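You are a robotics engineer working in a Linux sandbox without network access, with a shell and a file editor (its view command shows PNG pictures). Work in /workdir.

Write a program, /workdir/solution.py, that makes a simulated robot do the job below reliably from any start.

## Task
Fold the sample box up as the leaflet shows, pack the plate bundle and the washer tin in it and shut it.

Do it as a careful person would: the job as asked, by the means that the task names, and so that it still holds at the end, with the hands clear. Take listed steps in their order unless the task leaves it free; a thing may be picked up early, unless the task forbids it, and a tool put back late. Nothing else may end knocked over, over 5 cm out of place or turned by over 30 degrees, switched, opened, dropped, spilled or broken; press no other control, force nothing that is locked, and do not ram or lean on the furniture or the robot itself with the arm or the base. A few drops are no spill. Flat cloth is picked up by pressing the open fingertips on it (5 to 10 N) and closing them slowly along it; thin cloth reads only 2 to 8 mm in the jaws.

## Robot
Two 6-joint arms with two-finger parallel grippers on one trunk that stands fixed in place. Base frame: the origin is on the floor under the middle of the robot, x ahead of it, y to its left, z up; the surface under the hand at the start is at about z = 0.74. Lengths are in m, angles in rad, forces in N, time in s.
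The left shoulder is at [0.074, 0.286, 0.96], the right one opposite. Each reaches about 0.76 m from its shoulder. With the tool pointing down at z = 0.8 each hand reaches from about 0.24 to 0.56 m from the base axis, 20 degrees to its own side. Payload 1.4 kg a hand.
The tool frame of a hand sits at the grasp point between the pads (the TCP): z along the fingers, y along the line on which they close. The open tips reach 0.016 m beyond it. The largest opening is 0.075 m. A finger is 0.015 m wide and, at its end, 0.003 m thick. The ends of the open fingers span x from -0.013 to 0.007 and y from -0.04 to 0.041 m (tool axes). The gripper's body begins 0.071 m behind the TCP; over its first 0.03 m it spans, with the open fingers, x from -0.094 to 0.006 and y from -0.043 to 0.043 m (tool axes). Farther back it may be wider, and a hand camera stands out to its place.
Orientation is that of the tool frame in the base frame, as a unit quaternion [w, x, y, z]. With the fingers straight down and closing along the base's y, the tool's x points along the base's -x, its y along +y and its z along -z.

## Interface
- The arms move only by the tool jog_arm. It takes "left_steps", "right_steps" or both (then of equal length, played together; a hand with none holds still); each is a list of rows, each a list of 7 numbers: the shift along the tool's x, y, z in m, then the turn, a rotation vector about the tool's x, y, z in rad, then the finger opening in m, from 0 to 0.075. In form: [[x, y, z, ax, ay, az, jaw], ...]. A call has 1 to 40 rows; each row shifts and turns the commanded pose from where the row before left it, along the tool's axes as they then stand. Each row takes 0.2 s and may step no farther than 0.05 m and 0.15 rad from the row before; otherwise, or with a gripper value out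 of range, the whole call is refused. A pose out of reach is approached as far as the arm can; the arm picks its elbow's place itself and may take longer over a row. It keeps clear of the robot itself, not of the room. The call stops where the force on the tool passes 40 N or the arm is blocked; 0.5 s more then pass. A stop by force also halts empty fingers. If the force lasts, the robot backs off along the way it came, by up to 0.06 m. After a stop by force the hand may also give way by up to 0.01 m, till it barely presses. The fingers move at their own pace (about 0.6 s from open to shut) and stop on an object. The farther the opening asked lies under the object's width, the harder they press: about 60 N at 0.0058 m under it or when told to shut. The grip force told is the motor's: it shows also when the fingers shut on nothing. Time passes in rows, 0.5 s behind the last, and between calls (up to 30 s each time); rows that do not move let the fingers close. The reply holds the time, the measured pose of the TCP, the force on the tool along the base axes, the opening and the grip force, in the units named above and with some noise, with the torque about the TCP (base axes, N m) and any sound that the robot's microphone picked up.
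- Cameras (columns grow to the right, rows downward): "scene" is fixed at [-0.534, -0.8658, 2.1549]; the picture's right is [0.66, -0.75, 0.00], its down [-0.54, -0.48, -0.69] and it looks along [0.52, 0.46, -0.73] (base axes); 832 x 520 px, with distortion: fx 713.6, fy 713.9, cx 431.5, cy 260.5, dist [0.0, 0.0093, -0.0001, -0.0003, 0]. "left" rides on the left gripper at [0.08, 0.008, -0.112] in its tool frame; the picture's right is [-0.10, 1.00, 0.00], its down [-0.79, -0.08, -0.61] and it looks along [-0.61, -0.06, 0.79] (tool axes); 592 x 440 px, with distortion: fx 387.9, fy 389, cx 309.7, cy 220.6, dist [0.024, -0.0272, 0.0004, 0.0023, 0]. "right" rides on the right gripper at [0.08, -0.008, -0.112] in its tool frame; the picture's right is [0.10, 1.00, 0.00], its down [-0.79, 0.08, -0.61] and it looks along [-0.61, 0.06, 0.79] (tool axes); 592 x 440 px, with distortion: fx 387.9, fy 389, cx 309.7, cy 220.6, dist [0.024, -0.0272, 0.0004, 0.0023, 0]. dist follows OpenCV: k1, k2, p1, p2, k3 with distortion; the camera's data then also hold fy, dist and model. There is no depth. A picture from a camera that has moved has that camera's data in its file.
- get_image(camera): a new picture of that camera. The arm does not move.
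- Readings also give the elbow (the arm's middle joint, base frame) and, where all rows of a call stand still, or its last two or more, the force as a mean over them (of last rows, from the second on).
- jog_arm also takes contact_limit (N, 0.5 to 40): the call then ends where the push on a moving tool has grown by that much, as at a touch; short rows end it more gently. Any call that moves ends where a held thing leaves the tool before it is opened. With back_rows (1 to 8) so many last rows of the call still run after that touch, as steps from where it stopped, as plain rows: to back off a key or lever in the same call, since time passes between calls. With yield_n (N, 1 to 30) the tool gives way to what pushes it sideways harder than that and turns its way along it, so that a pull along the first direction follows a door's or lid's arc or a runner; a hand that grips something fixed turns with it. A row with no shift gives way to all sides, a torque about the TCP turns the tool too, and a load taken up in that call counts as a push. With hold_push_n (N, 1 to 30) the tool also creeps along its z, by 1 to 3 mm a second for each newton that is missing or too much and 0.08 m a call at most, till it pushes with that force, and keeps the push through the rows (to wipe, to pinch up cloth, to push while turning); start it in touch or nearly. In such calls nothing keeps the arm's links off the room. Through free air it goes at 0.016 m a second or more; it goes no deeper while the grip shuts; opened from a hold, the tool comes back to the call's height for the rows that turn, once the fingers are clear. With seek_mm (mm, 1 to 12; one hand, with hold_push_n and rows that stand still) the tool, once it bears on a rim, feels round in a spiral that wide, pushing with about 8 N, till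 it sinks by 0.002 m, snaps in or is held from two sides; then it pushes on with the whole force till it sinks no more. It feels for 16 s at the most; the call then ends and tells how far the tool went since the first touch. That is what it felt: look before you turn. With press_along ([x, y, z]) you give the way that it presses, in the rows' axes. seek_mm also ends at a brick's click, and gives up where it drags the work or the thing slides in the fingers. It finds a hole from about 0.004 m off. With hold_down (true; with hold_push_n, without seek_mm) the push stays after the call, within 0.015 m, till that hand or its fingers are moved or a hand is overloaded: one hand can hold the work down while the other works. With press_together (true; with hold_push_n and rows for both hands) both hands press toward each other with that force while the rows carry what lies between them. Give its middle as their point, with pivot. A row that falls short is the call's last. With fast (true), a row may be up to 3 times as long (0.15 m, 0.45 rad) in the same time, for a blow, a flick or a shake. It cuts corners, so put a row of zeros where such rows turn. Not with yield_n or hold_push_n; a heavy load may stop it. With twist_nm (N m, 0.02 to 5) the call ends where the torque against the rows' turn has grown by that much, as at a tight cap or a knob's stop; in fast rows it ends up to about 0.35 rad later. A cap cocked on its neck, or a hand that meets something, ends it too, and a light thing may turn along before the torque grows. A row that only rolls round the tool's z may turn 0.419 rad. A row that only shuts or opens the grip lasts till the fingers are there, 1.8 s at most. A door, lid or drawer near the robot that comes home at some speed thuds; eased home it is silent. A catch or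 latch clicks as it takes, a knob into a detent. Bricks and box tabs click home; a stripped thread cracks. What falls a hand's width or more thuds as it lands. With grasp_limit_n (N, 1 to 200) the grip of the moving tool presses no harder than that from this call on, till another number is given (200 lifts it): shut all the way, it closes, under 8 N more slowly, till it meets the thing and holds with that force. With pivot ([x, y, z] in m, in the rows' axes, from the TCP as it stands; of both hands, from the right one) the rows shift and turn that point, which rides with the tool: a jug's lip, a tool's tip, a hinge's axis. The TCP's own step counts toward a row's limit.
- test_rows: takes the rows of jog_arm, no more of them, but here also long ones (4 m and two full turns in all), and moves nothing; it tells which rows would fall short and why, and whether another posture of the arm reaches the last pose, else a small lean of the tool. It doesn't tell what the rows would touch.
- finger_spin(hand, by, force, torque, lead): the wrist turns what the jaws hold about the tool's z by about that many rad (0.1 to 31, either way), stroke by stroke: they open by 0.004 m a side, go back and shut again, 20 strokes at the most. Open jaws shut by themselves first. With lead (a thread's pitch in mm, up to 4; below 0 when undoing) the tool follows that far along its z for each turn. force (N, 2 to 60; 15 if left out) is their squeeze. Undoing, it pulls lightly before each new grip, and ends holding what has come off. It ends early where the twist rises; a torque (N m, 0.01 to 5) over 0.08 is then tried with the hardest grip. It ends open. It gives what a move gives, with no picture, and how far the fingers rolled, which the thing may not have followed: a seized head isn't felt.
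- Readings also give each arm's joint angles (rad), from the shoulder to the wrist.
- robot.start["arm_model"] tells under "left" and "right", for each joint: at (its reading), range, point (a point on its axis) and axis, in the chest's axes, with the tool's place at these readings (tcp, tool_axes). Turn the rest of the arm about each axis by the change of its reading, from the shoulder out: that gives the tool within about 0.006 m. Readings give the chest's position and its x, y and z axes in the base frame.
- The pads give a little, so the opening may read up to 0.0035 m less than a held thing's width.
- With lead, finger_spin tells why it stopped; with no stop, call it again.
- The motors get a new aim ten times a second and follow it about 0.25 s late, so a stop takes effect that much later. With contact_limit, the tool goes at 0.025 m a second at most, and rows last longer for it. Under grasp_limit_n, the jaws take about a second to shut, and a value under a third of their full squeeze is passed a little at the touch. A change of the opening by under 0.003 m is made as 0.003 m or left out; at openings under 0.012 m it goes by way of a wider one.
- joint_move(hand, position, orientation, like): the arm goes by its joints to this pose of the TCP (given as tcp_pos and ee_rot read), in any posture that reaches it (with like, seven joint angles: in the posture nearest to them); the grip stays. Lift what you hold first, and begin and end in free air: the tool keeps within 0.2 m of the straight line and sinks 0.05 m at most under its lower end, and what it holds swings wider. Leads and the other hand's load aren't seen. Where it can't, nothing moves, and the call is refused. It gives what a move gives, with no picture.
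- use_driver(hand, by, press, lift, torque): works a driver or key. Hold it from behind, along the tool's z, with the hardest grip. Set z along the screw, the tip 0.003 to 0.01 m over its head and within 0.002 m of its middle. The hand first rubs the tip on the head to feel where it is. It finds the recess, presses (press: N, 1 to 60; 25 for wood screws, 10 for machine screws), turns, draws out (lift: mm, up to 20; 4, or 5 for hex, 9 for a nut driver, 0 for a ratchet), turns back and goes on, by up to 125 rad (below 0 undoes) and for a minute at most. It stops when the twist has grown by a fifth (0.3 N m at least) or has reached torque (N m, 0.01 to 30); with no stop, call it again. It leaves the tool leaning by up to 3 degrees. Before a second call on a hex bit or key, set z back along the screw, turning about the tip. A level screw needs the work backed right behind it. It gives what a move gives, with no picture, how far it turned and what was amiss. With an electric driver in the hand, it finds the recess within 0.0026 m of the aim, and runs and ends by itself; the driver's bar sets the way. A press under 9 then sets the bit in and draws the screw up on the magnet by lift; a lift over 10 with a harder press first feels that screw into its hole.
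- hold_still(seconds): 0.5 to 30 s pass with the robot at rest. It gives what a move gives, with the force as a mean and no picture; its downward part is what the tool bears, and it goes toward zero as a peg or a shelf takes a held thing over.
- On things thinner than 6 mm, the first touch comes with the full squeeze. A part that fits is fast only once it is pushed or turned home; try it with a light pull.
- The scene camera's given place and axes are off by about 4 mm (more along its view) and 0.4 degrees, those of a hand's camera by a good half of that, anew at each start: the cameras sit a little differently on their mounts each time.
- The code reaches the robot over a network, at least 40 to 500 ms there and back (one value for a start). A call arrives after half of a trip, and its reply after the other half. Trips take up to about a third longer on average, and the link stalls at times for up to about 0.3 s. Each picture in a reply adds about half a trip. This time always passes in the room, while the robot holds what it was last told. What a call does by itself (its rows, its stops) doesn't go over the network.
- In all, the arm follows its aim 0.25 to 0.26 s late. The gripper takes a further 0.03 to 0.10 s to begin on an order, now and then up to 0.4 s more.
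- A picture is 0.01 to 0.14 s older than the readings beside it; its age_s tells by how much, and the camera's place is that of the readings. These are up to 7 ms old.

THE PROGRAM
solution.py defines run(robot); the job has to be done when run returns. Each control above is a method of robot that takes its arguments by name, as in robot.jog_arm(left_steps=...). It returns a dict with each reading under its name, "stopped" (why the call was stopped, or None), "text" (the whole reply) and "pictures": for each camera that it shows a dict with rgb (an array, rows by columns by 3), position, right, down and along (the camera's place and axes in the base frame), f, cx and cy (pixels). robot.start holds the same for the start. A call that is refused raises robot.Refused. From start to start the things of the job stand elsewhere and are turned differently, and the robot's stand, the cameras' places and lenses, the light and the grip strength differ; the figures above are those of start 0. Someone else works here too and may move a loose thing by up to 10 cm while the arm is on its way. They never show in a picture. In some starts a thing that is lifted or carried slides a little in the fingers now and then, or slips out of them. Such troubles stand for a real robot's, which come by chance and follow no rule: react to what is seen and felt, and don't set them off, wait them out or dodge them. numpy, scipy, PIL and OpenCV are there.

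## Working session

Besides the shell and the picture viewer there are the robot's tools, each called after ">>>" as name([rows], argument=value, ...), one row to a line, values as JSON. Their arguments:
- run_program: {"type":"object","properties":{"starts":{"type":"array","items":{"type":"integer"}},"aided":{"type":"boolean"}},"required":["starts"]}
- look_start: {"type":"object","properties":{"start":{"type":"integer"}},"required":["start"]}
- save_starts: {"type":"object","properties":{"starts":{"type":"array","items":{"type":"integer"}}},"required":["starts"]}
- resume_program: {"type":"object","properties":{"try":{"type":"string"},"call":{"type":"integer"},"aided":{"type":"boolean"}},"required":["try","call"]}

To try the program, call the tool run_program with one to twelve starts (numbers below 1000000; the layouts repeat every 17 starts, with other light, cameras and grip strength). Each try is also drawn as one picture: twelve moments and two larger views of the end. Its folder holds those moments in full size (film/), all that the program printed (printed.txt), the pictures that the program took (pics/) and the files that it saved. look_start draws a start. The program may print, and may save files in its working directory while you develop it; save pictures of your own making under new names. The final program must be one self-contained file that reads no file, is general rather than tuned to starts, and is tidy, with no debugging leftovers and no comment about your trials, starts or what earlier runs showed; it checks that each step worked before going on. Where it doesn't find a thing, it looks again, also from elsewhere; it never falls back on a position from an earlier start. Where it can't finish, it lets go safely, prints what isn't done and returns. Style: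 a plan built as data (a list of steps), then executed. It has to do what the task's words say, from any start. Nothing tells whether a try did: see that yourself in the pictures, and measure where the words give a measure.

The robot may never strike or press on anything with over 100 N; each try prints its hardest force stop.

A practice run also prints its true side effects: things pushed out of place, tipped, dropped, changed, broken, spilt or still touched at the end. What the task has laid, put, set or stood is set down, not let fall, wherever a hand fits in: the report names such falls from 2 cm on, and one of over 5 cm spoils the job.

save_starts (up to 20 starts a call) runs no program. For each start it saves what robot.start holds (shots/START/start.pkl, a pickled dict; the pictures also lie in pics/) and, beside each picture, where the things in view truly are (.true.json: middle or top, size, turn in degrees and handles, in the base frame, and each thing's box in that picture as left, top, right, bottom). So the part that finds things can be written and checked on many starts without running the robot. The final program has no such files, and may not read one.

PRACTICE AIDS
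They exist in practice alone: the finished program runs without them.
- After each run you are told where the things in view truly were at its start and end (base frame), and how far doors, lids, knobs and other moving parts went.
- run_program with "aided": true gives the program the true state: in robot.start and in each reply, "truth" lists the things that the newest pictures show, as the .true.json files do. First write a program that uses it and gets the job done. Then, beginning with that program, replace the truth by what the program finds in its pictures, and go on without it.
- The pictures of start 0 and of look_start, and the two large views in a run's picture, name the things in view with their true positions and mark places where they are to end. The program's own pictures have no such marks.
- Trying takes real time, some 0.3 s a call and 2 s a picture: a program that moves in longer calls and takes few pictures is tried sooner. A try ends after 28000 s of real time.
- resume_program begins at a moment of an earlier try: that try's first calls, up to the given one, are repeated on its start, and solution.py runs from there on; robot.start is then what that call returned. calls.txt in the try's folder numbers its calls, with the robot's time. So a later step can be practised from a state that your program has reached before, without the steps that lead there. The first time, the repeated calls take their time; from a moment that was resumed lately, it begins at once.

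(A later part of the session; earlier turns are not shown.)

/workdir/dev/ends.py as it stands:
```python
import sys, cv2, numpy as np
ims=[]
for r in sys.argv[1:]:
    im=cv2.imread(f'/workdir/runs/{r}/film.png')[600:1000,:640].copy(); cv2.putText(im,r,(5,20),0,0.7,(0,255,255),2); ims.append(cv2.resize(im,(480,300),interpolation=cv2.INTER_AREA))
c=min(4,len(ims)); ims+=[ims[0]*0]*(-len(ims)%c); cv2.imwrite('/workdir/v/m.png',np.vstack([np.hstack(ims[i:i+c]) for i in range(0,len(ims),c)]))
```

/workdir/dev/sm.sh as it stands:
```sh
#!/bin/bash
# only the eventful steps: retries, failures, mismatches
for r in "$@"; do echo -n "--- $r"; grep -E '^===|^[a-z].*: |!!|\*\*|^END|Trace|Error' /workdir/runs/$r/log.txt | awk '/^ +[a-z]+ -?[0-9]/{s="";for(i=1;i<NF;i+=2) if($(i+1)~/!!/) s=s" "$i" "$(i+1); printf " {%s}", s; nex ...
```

>>> run_program(starts=[324,325,326,327,328,329,330,331,332,338,339,340])

```text
start 324: the program ran to its end; ended at 979 s after 336 calls; force stops 0; side effects: none; picture: runs/150_start324/film.png
truly, at the start (base frame, m): sample box middle [0.411, 0.174, 0.741], turned 177.0 degrees; plate bundle middle [0.301, -0.339, 0.748], turned 134.0 degrees; sample box inside top [0.411, 0.172, 0.743], turned 177.0 degrees; washer tin middle [0.417, -0.276, 0.748], turned -96.0 degrees; folded work shirt middle [0.39, 0.546, 0.769], turned -89.0 degrees; folded work shirt middle [0.407, 0.551, 0.749], turned -91.0 degrees; sample box lid flap middle [0.396, -0.138, 0.741], turned to 0.0 degrees (shut 90.0, open 0.0); sample box right lid wing middle [0.298, -0.038, 0.741], turned to 0.0 degrees (shut 90.0, open 0.0); sample box lid middle [0.401, -0.039, 0.741], turned to 0.0 degrees (shut 90.0, open 0.0); sample box inner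 wall middle [0.418, 0.345, 0.741], turned to -0.0 degrees (shut 90.0, open 0.0); sample box wall top middle [0.417, 0.314, 0.741], turned to -0.0 degrees (shut 90.0, open 0.0); sample box right front ear middle [0.302, 0.287, 0.741], turned to -0.0 degrees (shut 90.0, open 0.0); sample box right back ear middle [0.292, 0.072, 0.741], turned to 0.0 degrees (shut 90.0, open 0.0); sample box front wall middle [0.416, 0.283, 0.741], turned to -0.0 degrees (shut 90.0, open 0.0); sample box left lid wing middle [0.504, -0.047, 0.741], turned to 0.0 degrees (shut 90.0, open 0.0); sample box back wall middle [0.406, 0.065, 0.741], turned to -0.0 degrees (shut 90.0, open 0.0)
truly, at the end (base frame, m): folded work shirt middle [0.39, 0.546, 0.769], turned -89.0 degrees; folded work shirt middle [0.407, 0.551, 0.749], turned -91.0 degrees; sample box wall top middle [0.412, 0.177, 0.797], turned to 89.4 degrees (shut 90.0, open 0.0); sample box front wall middle [0.412, 0.18, 0.769], turned to 89.5 degrees (shut 90.0, open 0.0); sample box inner wall middle [0.411, 0.173, 0.769], turned to 89.8 degrees (shut 90.0, open 0.0)
truly, parts that move: sample box lid flap turns from 90 (shut) to 0 (open) degrees: 0 at the start, 0 to 117.6 on the way, 85.3 at the end; sample box right lid wing turns from 90 (shut) to 0 (open) degrees: 0 at the start, 0 to 168.8 on the way, 100.2 at the end; sample box lid turns from 90 (shut) to 0 (open) degrees: 0 at the start, -1.3 to 94.5 on the way, 94.5 at the end; sample box inner wall turns from 90 (shut) to 0 (open) degrees: -0 at the start, -0 to 109 on the way, 89.8 at the end; sample box wall top turns from 90 (shut) to 0 (open) degrees: -0 at the start, -0 to 97 on the way, 89.4 at the end; sample box right front ear turns from 90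 (shut) to 0 (open) degrees: -0 at the start, -11.9 to 154.2 on the way, 89.6 at the end; sample box right back ear turns from 90 (shut) to 0 (open) degrees: 0 at the start, -11.8 to 156.9 on the way, 89.5 at the end; sample box front wall turns from 90 (shut) to 0 (open) degrees: -0 at the start, -0.1 to 90.5 on the way, 89.5 at the end
END None

start 325: the program ran to its end; ended at 1181 s after 389 calls; force stops 0; side effects: none; picture: runs/150_start325/film.png
truly, at the start (base frame, m): sample box middle [0.455, 0.213, 0.741], turned -158.0 degrees; plate bundle middle [0.398, -0.156, 0.748], turned -54.0 degrees; sample box inside top [0.456, 0.211, 0.743], turned -158.0 degrees; washer tin middle [0.525, -0.202, 0.748], turned -101.0 degrees; sample box right side middle [0.349, 0.171, 0.741], turned to -0.0 degrees (shut 90.0, open 0.0); sample box right front ear middle [0.309, 0.271, 0.741], turned to -0.0 degrees (shut 90.0, open 0.0); sample box front wall middle [0.415, 0.315, 0.741], turned to -0.0 degrees (shut 90.0, open 0.0); sample box right back ear middle [0.389, 0.071, 0.741], turned to 0.0 degrees (shut 90.0, open 0.0); sample box wall top middle [0.403, 0.343, 0.741], turned to -0.0 degrees (shut 90.0, open 0.0); sample box inner wall middle [0.392, 0.372, 0.741], turned to -0.0 degrees (shut 90.0, open 0.0); sample box back wall middle [0.495, 0.111, 0.741], turned to -0.0 degrees (shut 90.0, open 0.0); sample box left side middle [0.561, 0.255, 0.741], turned to -0.0 degrees (shut 90.0, open 0.0); sample box left front ear middle [0.521, 0.355, 0.741], turned to -0.0 degrees (shut 90.0, open 0.0); sample box right lid wing middle [0.439, -0.026, 0.741], turned to 0.0 degrees (shut 90.0, open 0.0); sample box left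 back ear middle [0.601, 0.155, 0.741], turned to 0.0 degrees (shut 90.0, open 0.0); sample box lid middle [0.534, 0.015, 0.741], turned to 0.0 degrees (shut 90.0, open 0.0)
truly, at the end (base frame, m): sample box middle [0.387, 0.093, 0.741], turned -178.0 degrees; folded work shirt middle [0.489, 0.646, 0.769], turned -89.0 degrees; folded work shirt middle [0.506, 0.651, 0.749], turned -91.0 degrees; sample box wall top middle [0.385, 0.171, 0.797], turned to 89.5 degrees (shut 90.0, open 0.0); sample box front wall middle [0.384, 0.175, 0.769], turned to 89.5 degrees (shut 90.0, open 0.0); sample box inner wall middle [0.385, 0.167, 0.769], turned to 89.8 degrees (shut 90.0, open 0.0)
truly, parts that move: sample box right side turns from 90 (shut) to 0 (open) degrees: -0 at the start, -0 to 138.7 on the way, 90 at the end; sample box right front ear turns from 90 (shut) to 0 (open) degrees: -0 at the start, -5.8 to 154.7 on the way, 89.6 at the end; sample box front wall turns from 90 (shut) to 0 (open) degrees: -0 at the start, -0.1 to 90.7 on the way, 89.5 at the end; sample box right back ear turns from 90 (shut) to 0 (open) degrees: 0 at the start, -6 to 152.3 on the way, 89.5 at the end; sample box wall top turns from 90 (shut) to 0 (open) degrees: -0 at the start, -0 to 97.7 on the way, 89.5 at the end; sample box inner wall turns from 90 (shut) to 0 (open) degrees: -0 at the start, -0 to 109.2 on the way, 89.8 at the end; sample box back wall turns from 90 (shut) to 0 (open) degrees: -0 at the start, -3.4 to 90.4 on the way, 87.9 at the end; sample box left side turns from 90 (shut) to 0 (open) degrees: -0 at the start, -0.1 to 142.3 on the way, 90.6 at the end
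END None

start 326: the program ran to its end; ended at 1114 s after 378 calls; force stops 1, the hardest at 40 N; side effects: none; picture: runs/150_start326/film.png
truly, at the start (base frame, m): sample box middle [0.407, -0.065, 0.741], turned 42.0 degrees; plate bundle middle [0.365, -0.323, 0.748], turned 16.0 degrees; sample box inside top [0.406, -0.063, 0.743], turned 42.0 degrees; washer tin middle [0.517, -0.332, 0.748], turned -102.0 degrees; folded work shirt middle [0.44, 0.496, 0.769], turned -89.0 degrees; folded work shirt middle [0.457, 0.501, 0.749], turned -91.0 degrees; sample box left front ear middle [0.396, -0.221, 0.741], turned to -0.0 degrees (shut 90.0, open 0.0); sample box left side middle [0.323, -0.142, 0.741], turned to 0.0 degrees (shut 90.0, open 0.0); sample box right lid wing middle [0.337, 0.165, 0.741], turned to 0.0 degrees (shut 90.0, open 0.0); sample box lid flap middle [0.196, 0.166, 0.741], turned to 0.0 degrees (shut 90.0, open 0.0); sample box left back ear middle [0.25, -0.062, 0.741], turned to 0.0 degrees (shut 90.0, open 0.0); sample box front wall middle [0.481, -0.145, 0.741], turned to -0.0 degrees (shut 90.0, open 0.0); sample box wall top middle [0.502, -0.168, 0.741], turned to -0.0 degrees (shut 90.0, open 0.0); sample box lid middle [0.263, 0.093, 0.741], turned to -0.0 degrees (shut 90.0, open 0.0); sample box inner wall middle [0.522, -0.19, 0.741], turned to 0.0 degrees (shut 90.0, open 0.0); sample box right back ear middle [0.419, 0.092, 0.741], turned to 0.0 degrees (shut 90.0, open 0.0)
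truly, at the end (base frame, m): sample box middle [0.412, -0.085, 0.741], turned -1.0 degrees; folded work shirt middle [0.44, 0.496, 0.769], turned -89.0 degrees; folded work shirt middle [0.457, 0.501, 0.749], turned -91.0 degrees; sample box wall top middle [0.411, -0.164, 0.797], turned to 89.3 degrees (shut 90.0, open 0.0); sample box front wall middle [0.411, -0.167, 0.769], turned to 89.5 degrees (shut 90.0, open 0.0); sample box inner wall middle [0.411, -0.16, 0.769], turned to 90.0 degrees (shut 90.0, open 0.0); sample box lid flap middle [0.411, -0.156, 0.767], turned to 85.2 degrees (shut 90.0, open 0.0)
truly, parts that move: sample box left front ear turns from 90 (shut) to 0 (open) degrees: -0 at the start, -11.5 to 153.8 on the way, 89.6 at the end; sample box left side turns from 90 (shut) to 0 (open) degrees: 0 at the start, -0.1 to 140.2 on the way, 89.7 at the end; sample box right lid wing turns from 90 (shut) to 0 (open) degrees: 0 at the start, 0 to 172 on the way, 102.2 at the end; sample box lid flap turns from 90 (shut) to 0 (open) degrees: 0 at the start, -0.1 to 116 on the way, 85.2 at the end; sample box left back ear turns from 90 (shut) to 0 (open) degrees: 0 at the start, -11.4 to 158.2 on the way, 89.5 at the end; sample box front wall turns from 90 (shut) to 0 (open) degrees: -0 at the start, -0.1 to 90.5 on the way, 89.5 at the end; sample box wall top turns from 90 (shut) to 0 (open) degrees: -0 at the start, -0 to 96.1 on the way, 89.3 at the end; sample box lid turns from 90 (shut) to 0 (open) degrees: -0 at the start, -1 to 94.5 on the way, 94.5 at the end
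END None

start 327: the program ran to its end; ended at 1084 s after 363 calls; force stops 0; side effects: none; picture: runs/150_start327/film.png
truly, at the start (base frame, m): sample box middle [0.444, 0.135, 0.741], turned 153.0 degrees; plate bundle middle [0.378, -0.208, 0.748], turned 41.0 degrees; sample box inside top [0.444, 0.134, 0.743], turned 153.0 degrees; washer tin middle [0.493, -0.244, 0.748], turned -82.0 degrees; sample box right back ear middle [0.294, 0.091, 0.741], turned to 0.0 degrees (shut 90.0, open 0.0); sample box back wall middle [0.395, 0.038, 0.741], turned to -0.0 degrees (shut 90.0, open 0.0); sample box right side middle [0.342, 0.187, 0.741], turned to -0.0 degrees (shut 90.0, open 0.0); sample box right lid wing middle [0.255, -0.011, 0.741], turned to 0.0 degrees (shut 90.0, open 0.0); sample box lid middle [0.348, -0.055, 0.741], turned to -0.0 degrees (shut 90.0, open 0.0); sample box left back ear middle [0.498, -0.012, 0.741], turned to 0.0 degrees (shut 90.0, open 0.0); sample box right front ear middle [0.391, 0.283, 0.741], turned to -0.0 degrees (shut 90.0, open 0.0); sample box left side middle [0.546, 0.084, 0.741], turned to -0.0 degrees (shut 90.0, open 0.0); sample box front wall middle [0.493, 0.233, 0.741], turned to -0.0 degrees (shut 90.0, open 0.0); sample box left lid wing middle [0.439, -0.104, 0.741], turned to 0.0 degrees (shut 90.0, open 0.0); sample box lid flap middle [0.304, -0.144, 0.741], turned to 0.0 degrees (shut 90.0, open 0.0); sample box wall top middle [0.507, 0.261, 0.741], turned to -0.0 degrees (shut 90.0, open 0.0)
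truly, at the end (base frame, m): folded work shirt middle [0.49, 0.596, 0.769], turned -89.0 degrees; sample box wall top middle [0.401, 0.168, 0.797], turned to 89.6 degrees (shut 90.0, open 0.0); sample box front wall middle [0.401, 0.171, 0.769], turned to 89.5 degrees (shut 90.0, open 0.0)
truly, parts that move: sample box right back ear turns from 90 (shut) to 0 (open) degrees: 0 at the start, -6.4 to 149.2 on the way, 89.5 at the end; sample box back wall turns from 90 (shut) to 0 (open) degrees: -0 at the start, -3.2 to 90.4 on the way, 87.9 at the end; sample box right side turns from 90 (shut) to 0 (open) degrees: -0 at the start, -0.1 to 139 on the way, 89.7 at the end; sample box right lid wing turns from 90 (shut) to 0 (open) degrees: 0 at the start, 0 to 172 on the way, 102.3 at the end; sample box lid turns from 90 (shut) to 0 (open) degrees: -0 at the start, -1.3 to 94.5 on the way, 94.5 at the end; sample box left back ear turns from 90 (shut) to 0 (open) degrees: 0 at the start, -13.3 to 151 on the way, 84 at the end; sample box right front ear turns from 90 (shut) to 0 (open) degrees: -0 at the start, -6.3 to 151.4 on the way, 89.6 at the end; sample box left side turns from 90 (shut) to 0 (open) degrees: -0 at the start, -0 to 142.5 on the way, 89.7 at the end
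END None

start 328: the program ran to its end; ended at 1100 s after 392 calls; force stops 0; side effects: none; picture: runs/150_start328/film.png
truly, at the start (base frame, m): sample box middle [0.5, 0.199, 0.741], turned 161.0 degrees; plate bundle middle [0.408, -0.218, 0.748], turned 44.0 degrees; sample box inside top [0.5, 0.198, 0.743], turned 161.0 degrees; washer tin middle [0.5, -0.203, 0.748], turned -92.0 degrees; folded work shirt middle [0.49, 0.596, 0.769], turned -89.0 degrees; folded work shirt middle [0.507, 0.601, 0.749], turned -91.0 degrees; sample box right front ear middle [0.427, 0.338, 0.741], turned to -0.0 degrees (shut 90.0, open 0.0); ear defenders middle [0.1, -0.8, 1.001], turned 170.0 degrees; sample box inner wall middle [0.555, 0.361, 0.741], turned to 0.0 degrees (shut 90.0, open 0.0); sample box wall top middle [0.545, 0.332, 0.741], turned to -0.0 degrees (shut 90.0, open 0.0); sample box right side middle [0.392, 0.236, 0.741], turned to -0.0 degrees (shut 90.0, open 0.0); sample box front wall middle [0.535, 0.303, 0.741], turned to -0.0 degrees (shut 90.0, open 0.0); sample box right back ear middle [0.357, 0.134, 0.741], turned to 0.0 degrees (shut 90.0, open 0.0)
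truly, at the end (base frame, m): folded work shirt middle [0.49, 0.596, 0.769], turned -89.0 degrees; folded work shirt middle [0.507, 0.601, 0.749], turned -91.0 degrees; ear defenders middle [0.1, -0.8, 1.001], turned 170.0 degrees; sample box wall top middle [0.394, 0.171, 0.797], turned to 90.0 degrees (shut 90.0, open 0.0); sample box front wall middle [0.394, 0.175, 0.769], turned to 89.5 degrees (shut 90.0, open 0.0)
truly, parts that move: sample box right front ear turns from 90 (shut) to 0 (open) degrees: -0 at the start, -11.5 to 160 on the way, 89.6 at the end; sample box inner wall turns from 90 (shut) to 0 (open) degrees: 0 at the start, 0 to 108.4 on the way, 89.2 at the end; sample box wall top turns from 90 (shut) to 0 (open) degrees: -0 at the start, -0 to 97.1 on the way, 90 at the end; sample box right side turns from 90 (shut) to 0 (open) degrees: -0 at the start, -0.1 to 140.3 on the way, 89.8 at the end; sample box front wall turns from 90 (shut) to 0 (open) degrees: -0 at the start, -0.1 to 90.8 on the way, 89.5 at the end; sample box right back ear turns from 90 (shut) to 0 (open) degrees: 0 at the start, -11.4 to 152.6 on the way, 89.5 at the end; sample box right lid wing turns from 90 (shut) to 0 (open) degrees: 0 at the start, 0 to 170.2 on the way, 100.9 at the end; sample box back wall turns from 90 (shut) to 0 (open) degrees: -0 at the start, -2 to 90.4 on the way, 87.9 at the end
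END None

start 329: the program ran to its end; ended at 1188 s after 391 calls; force stops 0; side effects: none; picture: runs/150_start329/film.png
truly, at the start (base frame, m): sample box middle [0.387, 0.093, 0.741], turned 145.0 degrees; plate bundle middle [0.295, -0.389, 0.748], turned 17.0 degrees; sample box inside top [0.386, 0.092, 0.743], turned 145.0 degrees; washer tin middle [0.393, -0.365, 0.748], turned -52.0 degrees; folded work shirt middle [0.39, 0.496, 0.769], turned -89.0 degrees; folded work shirt middle [0.407, 0.501, 0.749], turned -91.0 degrees; sample box left lid wing middle [0.346, -0.143, 0.741], turned to 0.0 degrees (shut 90.0, open 0.0); sample box lid flap middle [0.206, -0.161, 0.741], turned to 0.0 degrees (shut 90.0, open 0.0); sample box lid middle [0.264, -0.08, 0.741], turned to -0.0 degrees (shut 90.0, open 0.0); sample box right front ear middle [0.357, 0.247, 0.741], turned to -0.0 degrees (shut 90.0, open 0.0); sample box left back ear middle [0.418, -0.06, 0.741], turned to 0.0 degrees (shut 90.0, open 0.0); sample box inner wall middle [0.486, 0.233, 0.741], turned to -0.0 degrees (shut 90.0, open 0.0); sample box back wall middle [0.324, 0.004, 0.741], turned to -0.0 degrees (shut 90.0, open 0.0); sample box wall top middle [0.469, 0.208, 0.741], turned to -0.0 degrees (shut 90.0, open 0.0); sample box right lid wing middle [0.178, -0.023, 0.741], turned to 0.0 degrees (shut 90.0, open 0.0); sample box front wall middle [0.451, 0.183, 0.741], turned to -0.0 degrees (shut 90.0, open 0.0)
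truly, at the end (base frame, m): folded work shirt middle [0.39, 0.496, 0.769], turned -89.0 degrees; folded work shirt middle [0.407, 0.501, 0.749], turned -91.0 degrees; sample box wall top middle [0.41, 0.145, 0.797], turned to 89.5 degrees (shut 90.0, open 0.0); sample box front wall middle [0.41, 0.148, 0.769], turned to 89.5 degrees (shut 90.0, open 0.0); sample box inner wall middle [0.41, 0.141, 0.769], turned to 89.8 degrees (shut 90.0, open 0.0); sample box lid flap middle [0.41, 0.137, 0.767], turned to 85.2 degrees (shut 90.0, open 0.0); blue work shirt middle [0.738, -0.437, 0.788], its own corners (two of the hem, then the upper outer ends) [[0.644, -0.446, 0.748], [0.748, -0.418, 0.746], [0.657, -0.566, 0.756], [0.669, -0.378, 0.745]], the middle of its top edge [0.848, -0.47, 0.748], 12% lying open
truly, parts that move: sample box left lid wing turns from 90 (shut) to 0 (open) degrees: 0 at the start, -0.1 to 172 on the way, 102.2 at the end; sample box lid flap turns from 90 (shut) to 0 (open) degrees: 0 at the start, 0 to 113.9 on the way, 85.2 at the end; sample box lid turns from 90 (shut) to 0 (open) degrees: -0 at the start, -2.1 to 94.6 on the way, 94.6 at the end; sample box right front ear turns from 90 (shut) to 0 (open) degrees: -0 at the start, -13.7 to 157.8 on the way, 89.6 at the end; sample box left back ear turns from 90 (shut) to 0 (open) degrees: 0 at the start, -16.1 to 154.8 on the way, 89.5 at the end; sample box inner wall turns from 90 (shut) to 0 (open) degrees: -0 at the start, -0 to 109.2 on the way, 89.8 at the end; sample box back wall turns from 90 (shut) to 0 (open) degrees: -0 at the start, -2.2 to 90.4 on the way, 87.9 at the end; sample box wall top turns from 90 (shut) to 0 (open) degrees: -0 at the start, -0 to 97.6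 on the way, 89.5 at the end
END None

start 330: the program ran to its end; ended at 1166 s after 415 calls; force stops 1, the hardest at 40 N; side effects: none; picture: runs/150_start330/film.png
truly, at the start (base frame, m): sample box middle [0.271, 0.124, 0.741], turned -152.0 degrees; plate bundle middle [0.288, -0.235, 0.748], turned -9.0 degrees; sample box inside top [0.272, 0.123, 0.743], turned -152.0 degrees; washer tin middle [0.407, -0.251, 0.748], turned -107.0 degrees; sample box back wall middle [0.322, 0.028, 0.741], turned to -0.0 degrees (shut 90.0, open 0.0); sample box left side middle [0.372, 0.178, 0.741], turned to -0.0 degrees (shut 90.0, open 0.0); sample box left back ear middle [0.422, 0.083, 0.741], turned to 0.0 degrees (shut 90.0, open 0.0); sample box right side middle [0.17, 0.07, 0.741], turned to -0.0 degrees (shut 90.0, open 0.0); sample box front wall middle [0.219, 0.22, 0.741], turned to -0.0 degrees (shut 90.0, open 0.0); sample box right back ear middle [0.221, -0.025, 0.741], turned to 0.0 degrees (shut 90.0, open 0.0); sample box left front ear middle [0.321, 0.273, 0.741], turned to -0.0 degrees (shut 90.0, open 0.0); sample box lid middle [0.371, -0.064, 0.741], turned to 0.0 degrees (shut 90.0, open 0.0); sample box wall top middle [0.205, 0.248, 0.741], turned to -0.0 degrees (shut 90.0, open 0.0); sample box left lid wing middle [0.464, -0.018, 0.741], turned to 0.0 degrees (shut 90.0, open 0.0); sample box inner wall middle [0.19, 0.275, 0.741], turned to -0.0 degrees (shut 90.0, open 0.0); sample box right lid wing middle [0.282, -0.116, 0.741], turned to 0.0 degrees (shut 90.0, open 0.0)
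truly, at the end (base frame, m): sample box wall top middle [0.379, 0.181, 0.797], turned to 89.6 degrees (shut 90.0, open 0.0); sample box front wall middle [0.379, 0.184, 0.769], turned to 89.5 degrees (shut 90.0, open 0.0); blue work shirt middle [0.69, -0.339, 0.788], its own corners (two of the hem, then the upper outer ends) [[0.596, -0.348, 0.748], [0.7, -0.32, 0.746], [0.611, -0.469, 0.756], [0.62, -0.279, 0.745]], the middle of its top edge [0.801, -0.37, 0.748], 12% lying open; sample box lid middle [0.382, 0.095, 0.793], turned to 94.5 degrees (shut 90.0, open 0.0)
truly, parts that move: sample box back wall turns from 90 (shut) to 0 (open) degrees: -0 at the start, -3.2 to 90.4 on the way, 87.9 at the end; sample box left side turns from 90 (shut) to 0 (open) degrees: -0 at the start, -0 to 141.9 on the way, 89.7 at the end; sample box left back ear turns from 90 (shut) to 0 (open) degrees: 0 at the start, -11.9 to 150.4 on the way, 89.6 at the end; sample box right side turns from 90 (shut) to 0 (open) degrees: -0 at the start, -0 to 142.5 on the way, 89.8 at the end; sample box front wall turns from 90 (shut) to 0 (open) degrees: -0 at the start, -0.1 to 90.6 on the way, 89.5 at the end; sample box right back ear turns from 90 (shut) to 0 (open) degrees: 0 at the start, -13.3 to 158.9 on the way, 89.5 at the end; sample box left front ear turns from 90 (shut) to 0 (open) degrees: -0 at the start, -11.7 to 150.9 on the way, 89.6 at the end; sample box lid turns from 90 (shut) to 0 (open) degrees: 0 at the start, -1.2 to 94.5 on the way, 94.5 at the end
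END None

start 331: the program ran to its end; ended at 1200 s after 369 calls; force stops 0; side effects: none; picture: runs/150_start331/film.png
truly, at the start (base frame, m): sample box middle [0.358, 0.105, 0.741], turned 162.0 degrees; plate bundle middle [0.372, -0.386, 0.748], turned 29.0 degrees; sample box inside top [0.358, 0.103, 0.743], turned 162.0 degrees; washer tin middle [0.518, -0.299, 0.748], turned -108.0 degrees; sample box right back ear middle [0.216, 0.038, 0.741], turned to 0.0 degrees (shut 90.0, open 0.0); sample box back wall middle [0.324, 0.001, 0.741], turned to -0.0 degrees (shut 90.0, open 0.0); sample box right side middle [0.249, 0.14, 0.741], turned to -0.0 degrees (shut 90.0, open 0.0); sample box right lid wing middle [0.193, -0.069, 0.741], turned to 0.0 degrees (shut 90.0, open 0.0); sample box lid middle [0.292, -0.098, 0.741], turned to -0.0 degrees (shut 90.0, open 0.0); sample box right front ear middle [0.283, 0.242, 0.741], turned to -0.0 degrees (shut 90.0, open 0.0); sample box left back ear middle [0.433, -0.033, 0.741], turned to 0.0 degrees (shut 90.0, open 0.0); sample box front wall middle [0.392, 0.209, 0.741], turned to -0.0 degrees (shut 90.0, open 0.0); sample box left side middle [0.467, 0.069, 0.741], turned to -0.0 degrees (shut 90.0, open 0.0); sample box left lid wing middle [0.389, -0.133, 0.741], turned to 0.0 degrees (shut 90.0, open 0.0); sample box wall top middle [0.401, 0.238, 0.741], turned to -0.0 degrees (shut 90.0, open 0.0); sample box lid flap middle [0.262, -0.193, 0.741], turned to 0.0 degrees (shut 90.0, open 0.0)
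truly, at the end (base frame, m): folded work shirt middle [0.44, 0.496, 0.769], turned -89.0 degrees; sample box wall top middle [0.398, 0.158, 0.797], turned to 89.2 degrees (shut 90.0, open 0.0); sample box front wall middle [0.398, 0.162, 0.769], turned to 89.5 degrees (shut 90.0, open 0.0)
truly, parts that move: sample box right back ear turns from 90 (shut) to 0 (open) degrees: 0 at the start, -12.8 to 153.3 on the way, 89.5 at the end; sample box back wall turns from 90 (shut) to 0 (open) degrees: -0 at the start, -2.9 to 90.4 on the way, 87.9 at the end; sample box right side turns from 90 (shut) to 0 (open) degrees: -0 at the start, -0 to 140.9 on the way, 89.7 at the end; sample box right lid wing turns from 90 (shut) to 0 (open) degrees: 0 at the start, 0 to 167.3 on the way, 99.2 at the end; sample box lid turns from 90 (shut) to 0 (open) degrees: -0 at the start, -1.3 to 94.6 on the way, 94.6 at the end; sample box right front ear turns from 90 (shut) to 0 (open) degrees: -0 at the start, -12.8 to 158.4 on the way, 89.6 at the end; sample box left back ear turns from 90 (shut) to 0 (open) degrees: 0 at the start, -11.4 to 149.7 on the way, 89.5 at the end; sample box front wall turns from 90 (shut) to 0 (open) degrees: -0 at the start, -0.1 to 90.6 on the way, 89.5 at the end
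END None

start 332: the program ran to its end; ended at 1357 s after 404 calls; force stops 0; side effects: none; picture: runs/150_start332/film.png
truly, at the start (base frame, m): sample box middle [0.492, 0.219, 0.741], turned 170.0 degrees; plate bundle middle [0.5, -0.188, 0.748], turned -80.0 degrees; sample box inside top [0.492, 0.217, 0.743], turned 170.0 degrees; washer tin middle [0.625, -0.223, 0.748], turned -94.0 degrees; sample box right side middle [0.38, 0.238, 0.741], turned to -0.0 degrees (shut 90.0, open 0.0); sample box right back ear middle [0.362, 0.132, 0.741], turned to 0.0 degrees (shut 90.0, open 0.0); sample box right front ear middle [0.398, 0.344, 0.741], turned to -0.0 degrees (shut 90.0, open 0.0); sample box back wall middle [0.474, 0.111, 0.741], turned to -0.0 degrees (shut 90.0, open 0.0); sample box right lid wing middle [0.355, 0.023, 0.741], turned to 0.0 degrees (shut 90.0, open 0.0); sample box front wall middle [0.511, 0.327, 0.741], turned to -0.0 degrees (shut 90.0, open 0.0); sample box wall top middle [0.516, 0.357, 0.741], turned to -0.0 degrees (shut 90.0, open 0.0); sample box lid middle [0.457, 0.009, 0.741], turned to 0.0 degrees (shut 90.0, open 0.0); sample box inner wall middle [0.521, 0.387, 0.741], turned to 0.0 degrees (shut 90.0, open 0.0); sample box left side middle [0.605, 0.2, 0.741], turned to -0.0 degrees (shut 90.0, open 0.0); sample box left back ear middle [0.587, 0.094, 0.741], turned to 0.0 degrees (shut 90.0, open 0.0); sample box left front ear middle [0.623, 0.306, 0.741], turned to -0.0 degrees (shut 90.0, open 0.0)
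truly, at the end (base frame, m): folded work shirt middle [0.54, 0.646, 0.769], turned -89.0 degrees; folded work shirt middle [0.557, 0.651, 0.749], turned -91.0 degrees; sample box wall top middle [0.439, 0.18, 0.797], turned to 88.2 degrees (shut 90.0, open 0.0); sample box front wall middle [0.439, 0.183, 0.769], turned to 89.5 degrees (shut 90.0, open 0.0); sample box inner wall middle [0.439, 0.176, 0.77], turned to 91.0 degrees (shut 90.0, open 0.0); top tool cabinet drawer middle [-0.05, -0.617, 0.872], slid to 0.0 (shut 0.0, open 0.375); sample box right side middle [0.354, 0.1, 0.769], turned to 90.5 degrees (shut 90.0, open 0.0)
truly, parts that move: sample box right side turns from 90 (shut) to 0 (open) degrees: -0 at the start, -0.1 to 139.5 on the way, 90.5 at the end; sample box right back ear turns from 90 (shut) to 0 (open) degrees: 0 at the start, -6.9 to 158.4 on the way, 89.5 at the end; sample box right front ear turns from 90 (shut) to 0 (open) degrees: -0 at the start, -6.7 to 154.7 on the way, 89.6 at the end; sample box back wall turns from 90 (shut) to 0 (open) degrees: -0 at the start, -2.6 to 90.4 on the way, 87.9 at the end; sample box right lid wing turns from 90 (shut) to 0 (open) degrees: 0 at the start, 0 to 172 on the way, 102.4 at the end; sample box front wall turns from 90 (shut) to 0 (open) degrees: -0 at the start, -0.1 to 90.7 on the way, 89.5 at the end; sample box wall top turns from 90 (shut) to 0 (open) degrees: -0 at the start, -0 to 96.5 on the way, 88.2 at the end; sample box lid turns from 90 (shut) to 0 (open) degrees: 0 at the start, -1.3 to 94.6 on the way, 94.6 at the end
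END None

start 338: the program ran to its end; ended at 1662 s after 536 calls; force stops 0; side effects: none; picture: runs/150_start338/film.png
truly, at the start (base frame, m): sample box middle [0.326, 0.072, 0.741], turned -3.0 degrees; plate bundle middle [0.261, -0.228, 0.748], turned -57.0 degrees; sample box inside top [0.326, 0.074, 0.743], turned -3.0 degrees; washer tin middle [0.406, -0.211, 0.748], turned -77.0 degrees; sample box back wall middle [0.332, 0.181, 0.741], turned to -0.0 degrees (shut 90.0, open 0.0); sample box left side middle [0.212, 0.079, 0.741], turned to -0.0 degrees (shut 90.0, open 0.0); sample box left back ear middle [0.218, 0.186, 0.741], turned to 0.0 degrees (shut 90.0, open 0.0); sample box inner wall middle [0.316, -0.098, 0.741], turned to 0.0 degrees (shut 90.0, open 0.0); sample box right side middle [0.44, 0.065, 0.741], turned to -0.0 degrees (shut 90.0, open 0.0); sample box wall top middle [0.318, -0.068, 0.741], turned to -0.0 degrees (shut 90.0, open 0.0); sample box right back ear middle [0.446, 0.173, 0.741], turned to 0.0 degrees (shut 90.0, open 0.0); sample box front wall middle [0.32, -0.037, 0.741], turned to -0.0 degrees (shut 90.0, open 0.0); sample box lid middle [0.338, 0.285, 0.741], turned to 0.0 degrees (shut 90.0, open 0.0); sample box left front ear middle [0.206, -0.029, 0.741], turned to -0.0 degrees (shut 90.0, open 0.0); sample box left lid wing middle [0.235, 0.294, 0.741], turned to 0.0 degrees (shut 90.0, open 0.0); sample box right front ear middle [0.433, -0.042, 0.741], turned to -0.0 degrees (shut 90.0, open 0.0)
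truly, at the end (base frame, m): folded work shirt middle [0.34, 0.646, 0.769], turned -89.0 degrees; sample box wall top middle [0.318, -0.131, 0.797], turned to 86.6 degrees (shut 90.0, open 0.0); sample box front wall middle [0.318, -0.134, 0.769], turned to 89.5 degrees (shut 90.0, open 0.0); sample box inner wall middle [0.319, -0.127, 0.77], turned to 92.7 degrees (shut 90.0, open 0.0); sample box lid flap middle [0.319, -0.123, 0.767], turned to 85.2 degrees (shut 90.0, open 0.0); ear defenders middle [-0.05, -0.75, 1.001], turned 170.0 degrees
truly, parts that move: sample box back wall turns from 90 (shut) to 0 (open) degrees: -0 at the start, -2.6 to 90.5 on the way, 87.9 at the end; sample box left side turns from 90 (shut) to 0 (open) degrees: -0 at the start, -0 to 142.1 on the way, 90.4 at the end; sample box left back ear turns from 90 (shut) to 0 (open) degrees: 0 at the start, -12.5 to 164.3 on the way, 89.5 at the end; sample box inner wall turns from 90 (shut) to 0 (open) degrees: 0 at the start, 0 to 141.6 on the way, 92.7 at the end; sample box right side turns from 90 (shut) to 0 (open) degrees: -0 at the start, -0.2 to 144.9 on the way, 90.4 at the end; sample box wall top turns from 90 (shut) to 0 (open) degrees: -0 at the start, -11.1 to 97.4 on the way, 86.6 at the end; sample box right back ear turns from 90 (shut) to 0 (open) degrees: 0 at the start, -19.5 to 155.1 on the way, 89.5 at the end; sample box front wall turns from 90 (shut) to 0 (open) degrees: -0 at the start, -0.2 to 90.7 on the way, 89.5 at the end
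END None

start 339: the program ran to its end; ended at 1242 s after 398 calls; force stops 0; side effects: none; picture: runs/150_start339/film.png
truly, at the start (base frame, m): sample box middle [0.391, 0.214, 0.741], turned 158.0 degrees; plate bundle middle [0.325, -0.231, 0.748], turned 177.0 degrees; sample box inside top [0.391, 0.212, 0.743], turned 158.0 degrees; washer tin middle [0.478, -0.208, 0.748], turned -114.0 degrees; sample box right side middle [0.286, 0.257, 0.741], turned to -0.0 degrees (shut 90.0, open 0.0); sample box right back ear middle [0.246, 0.157, 0.741], turned to 0.0 degrees (shut 90.0, open 0.0); sample box back wall middle [0.351, 0.113, 0.741], turned to -0.0 degrees (shut 90.0, open 0.0); sample box right front ear middle [0.326, 0.356, 0.741], turned to -0.0 degrees (shut 90.0, open 0.0); sample box front wall middle [0.432, 0.315, 0.741], turned to -0.0 degrees (shut 90.0, open 0.0); sample box wall top middle [0.444, 0.344, 0.741], turned to -0.0 degrees (shut 90.0, open 0.0); sample box left side middle [0.497, 0.171, 0.741], turned to -0.0 degrees (shut 90.0, open 0.0); sample box inner wall middle [0.455, 0.372, 0.741], turned to -0.0 degrees (shut 90.0, open 0.0); sample box left back ear middle [0.457, 0.072, 0.741], turned to 0.0 degrees (shut 90.0, open 0.0); sample box right lid wing middle [0.215, 0.052, 0.741], turned to 0.0 degrees (shut 90.0, open 0.0); sample box lid middle [0.312, 0.016, 0.741], turned to -0.0 degrees (shut 90.0, open 0.0); sample box left front ear middle [0.537, 0.271, 0.741], turned to -0.0 degrees (shut 90.0, open 0.0)
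truly, at the end (base frame, m): folded work shirt middle [0.44, 0.596, 0.769], turned -89.0 degrees; folded work shirt middle [0.457, 0.601, 0.749], turned -91.0 degrees; sample box wall top middle [0.39, 0.177, 0.797], turned to 90.0 degrees (shut 90.0, open 0.0); sample box front wall middle [0.39, 0.181, 0.769], turned to 89.5 degrees (shut 90.0, open 0.0); sample box inner wall middle [0.39, 0.174, 0.769], turned to 89.3 degrees (shut 90.0, open 0.0)
truly, parts that move: sample box right side turns from 90 (shut) to 0 (open) degrees: -0 at the start, -0 to 139.2 on the way, 89.7 at the end; sample box right back ear turns from 90 (shut) to 0 (open) degrees: 0 at the start, -9.2 to 152.7 on the way, 89.5 at the end; sample box back wall turns from 90 (shut) to 0 (open) degrees: -0 at the start, -0 to 90.4 on the way, 87.9 at the end; sample box right front ear turns from 90 (shut) to 0 (open) degrees: -0 at the start, -9.2 to 159.8 on the way, 89.6 at the end; sample box front wall turns from 90 (shut) to 0 (open) degrees: -0 at the start, -0.1 to 90.7 on the way, 89.5 at the end; sample box wall top turns from 90 (shut) to 0 (open) degrees: -0 at the start, -0 to 97.2 on the way, 90 at the end; sample box left side turns from 90 (shut) to 0 (open) degrees: -0 at the start, -0 to 141.9 on the way, 89.7 at the end; sample box inner wall turns from 90 (shut) to 0 (open) degrees: -0 at the start, -0 to 104 on the way, 89.3 at the end
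END None

start 340: the program ran to its end; ended at 1025 s after 330 calls; force stops 0; side effects: none; picture: runs/150_start340/film.png
truly, at the start (base frame, m): sample box middle [0.324, 0.105, 0.741], turned -174.0 degrees; plate bundle middle [0.347, -0.306, 0.748], turned -33.0 degrees; sample box inside top [0.325, 0.103, 0.743], turned -174.0 degrees; washer tin middle [0.473, -0.294, 0.748], turned -116.0 degrees; sample box lid flap middle [0.359, -0.206, 0.741], turned to 0.0 degrees (shut 90.0, open 0.0); sample box right back ear middle [0.223, -0.015, 0.741], turned to 0.0 degrees (shut 90.0, open 0.0); sample box right side middle [0.211, 0.092, 0.741], turned to -0.0 degrees (shut 90.0, open 0.0); sample box lid middle [0.348, -0.107, 0.741], turned to 0.0 degrees (shut 90.0, open 0.0); sample box back wall middle [0.337, -0.003, 0.741], turned to -0.0 degrees (shut 90.0, open 0.0); sample box right lid wing middle [0.246, -0.122, 0.741], turned to 0.0 degrees (shut 90.0, open 0.0); sample box left lid wing middle [0.451, -0.099, 0.741], turned to 0.0 degrees (shut 90.0, open 0.0); sample box right front ear middle [0.199, 0.199, 0.741], turned to -0.0 degrees (shut 90.0, open 0.0); sample box front wall middle [0.312, 0.214, 0.741], turned to -0.0 degrees (shut 90.0, open 0.0); sample box left back ear middle [0.45, 0.011, 0.741], turned to 0.0 degrees (shut 90.0, open 0.0); sample box left side middle [0.438, 0.118, 0.741], turned to -0.0 degrees (shut 90.0, open 0.0); sample box wall top middle [0.309, 0.244, 0.741], turned to -0.0 degrees (shut 90.0, open 0.0)
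truly, at the end (base frame, m): sample box middle [0.385, 0.131, 0.741], turned -177.0 degrees; folded work shirt middle [0.39, 0.546, 0.769], turned -89.0 degrees; sample box wall top middle [0.381, 0.209, 0.797], turned to 89.5 degrees (shut 90.0, open 0.0); sample box front wall middle [0.381, 0.212, 0.769], turned to 89.5 degrees (shut 90.0, open 0.0); sample box lid flap middle [0.382, 0.201, 0.767], turned to 85.2 degrees (shut 90.0, open 0.0); sample box lid middle [0.385, 0.124, 0.793], turned to 94.5 degrees (shut 90.0, open 0.0); sample box right side middle [0.299, 0.127, 0.769], turned to 90.1 degrees (shut 90.0, open 0.0); sample box right lid wing middle [0.308, 0.122, 0.772], turned to 102.3 degrees (shut 90.0, open 0.0)
truly, parts that move: sample box lid flap turns from 90 (shut) to 0 (open) degrees: 0 at the start, 0 to 120.9 on the way, 85.2 at the end; sample box right back ear turns from 90 (shut) to 0 (open) degrees: 0 at the start, -15.9 to 158.5 on the way, 89.5 at the end; sample box right side turns from 90 (shut) to 0 (open) degrees: -0 at the start, -0 to 142.1 on the way, 90.1 at the end; sample box lid turns from 90 (shut) to 0 (open) degrees: 0 at the start, -1.4 to 94.5 on the way, 94.5 at the end; sample box back wall turns from 90 (shut) to 0 (open) degrees: -0 at the start, -2.1 to 90.4 on the way, 87.9 at the end; sample box right lid wing turns from 90 (shut) to 0 (open) degrees: 0 at the start, 0 to 172 on the way, 102.3 at the end; sample box left lid wing turns from 90 (shut) to 0 (open) degrees: 0 at the start, -0.1 to 172 on the way, 102.2 at the end; sample box right front ear turns from 90 (shut) to 0 (open) degrees: -0 at the start, -15.9 to 158.5 on the way, 89.6 at the end
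END None
```

```bash
cd /workdir; dev/sm.sh $(cd runs; ls -d 150_start*) | grep -v "shut lid | END None" | cut -c1-170; python3 dev/ends.py $(cd runs; ls -d 150_start*)
```

```text
--- 150_start324
#25 44s move washer tin aside | !! #34 stopped in row 2 (right hand): the held thing left the tool; the commanded pose is  | ** #34 heard: thud | an arm was stopped: stop
#42 66s move washer tin aside attempt 1
--- 150_start325
#74 157s slide blank into reach attempt 1
#279 844s fold near wing in | ** #298 right hand out of reach, approached as far as the arm can: row 9 (row 9: the arm w | an arm was stopped: out of reach
--- 150_start326
#80 176s slide blank into reach attempt 1
#194 544s roll front wall over | !! #211 stopped in row 1 (right hand): the force on the tool passed its limit at 40 N (the | ** #211 heard: click, click | an arm was sto
#224 608s roll front wall over attempt 1 | the finger is caught on the wall
--- 150_start327
--- 150_start328
#40 70s move washer tin aside | the fingers missed the washer tin
#56 94s move washer tin aside attempt 1
#320 940s pack plate bundle | !! #329 stopped in row 5 (right hand): the held thing left the tool; the commanded pose is | ** #329 heard: thud | an arm was stopped: stopp
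#337 968s pack plate bundle attempt 1
--- 150_start329
#73 170s crack first side attempt 1
#180 524s crack front wall attempt 1
#250 735s crack flap attempt 1
#339 1057s pack plate bundle attempt 1
--- 150_start330
#87 169s slide blank into reach attempt 1
#134 321s stand second side up | !! #141 stopped in row 3 (left hand): the force on the tool passed its limit at 40 N (the  | an arm was stopped: stopped in row 3 (left h
#154 356s stand second side up attempt 1
#278 736s crack flap attempt 1
#349 1019s pack plate bundle | the fingers missed the plate bundle
#365 1046s pack plate bundle attempt 1
--- 150_start331
#152 466s crack front wall attempt 1
#222 694s crack flap attempt 1
#263 847s fold far wing in attempt 1
--- 150_start332
#263 846s crack flap attempt 1
--- 150_start338
#263 768s crack front wall | a hand finds no free way
#285 840s crack front wall attempt 1
#331 990s roll front wall over attempt 1
--- 150_start339
#95 226s crack first side attempt 1
#251 754s crack flap attempt 1
#292 917s fold near wing in | ** #299 right hand out of reach, approached as far as the arm can: row 38 (row 38: the arm | an arm was stopped: out of reach
#314 974s fold near wing in attempt 1
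--- 150_start340
#196 646s fold far wing in | the box is not to be made out | the box is not to be made out | the box is not to be made out
```

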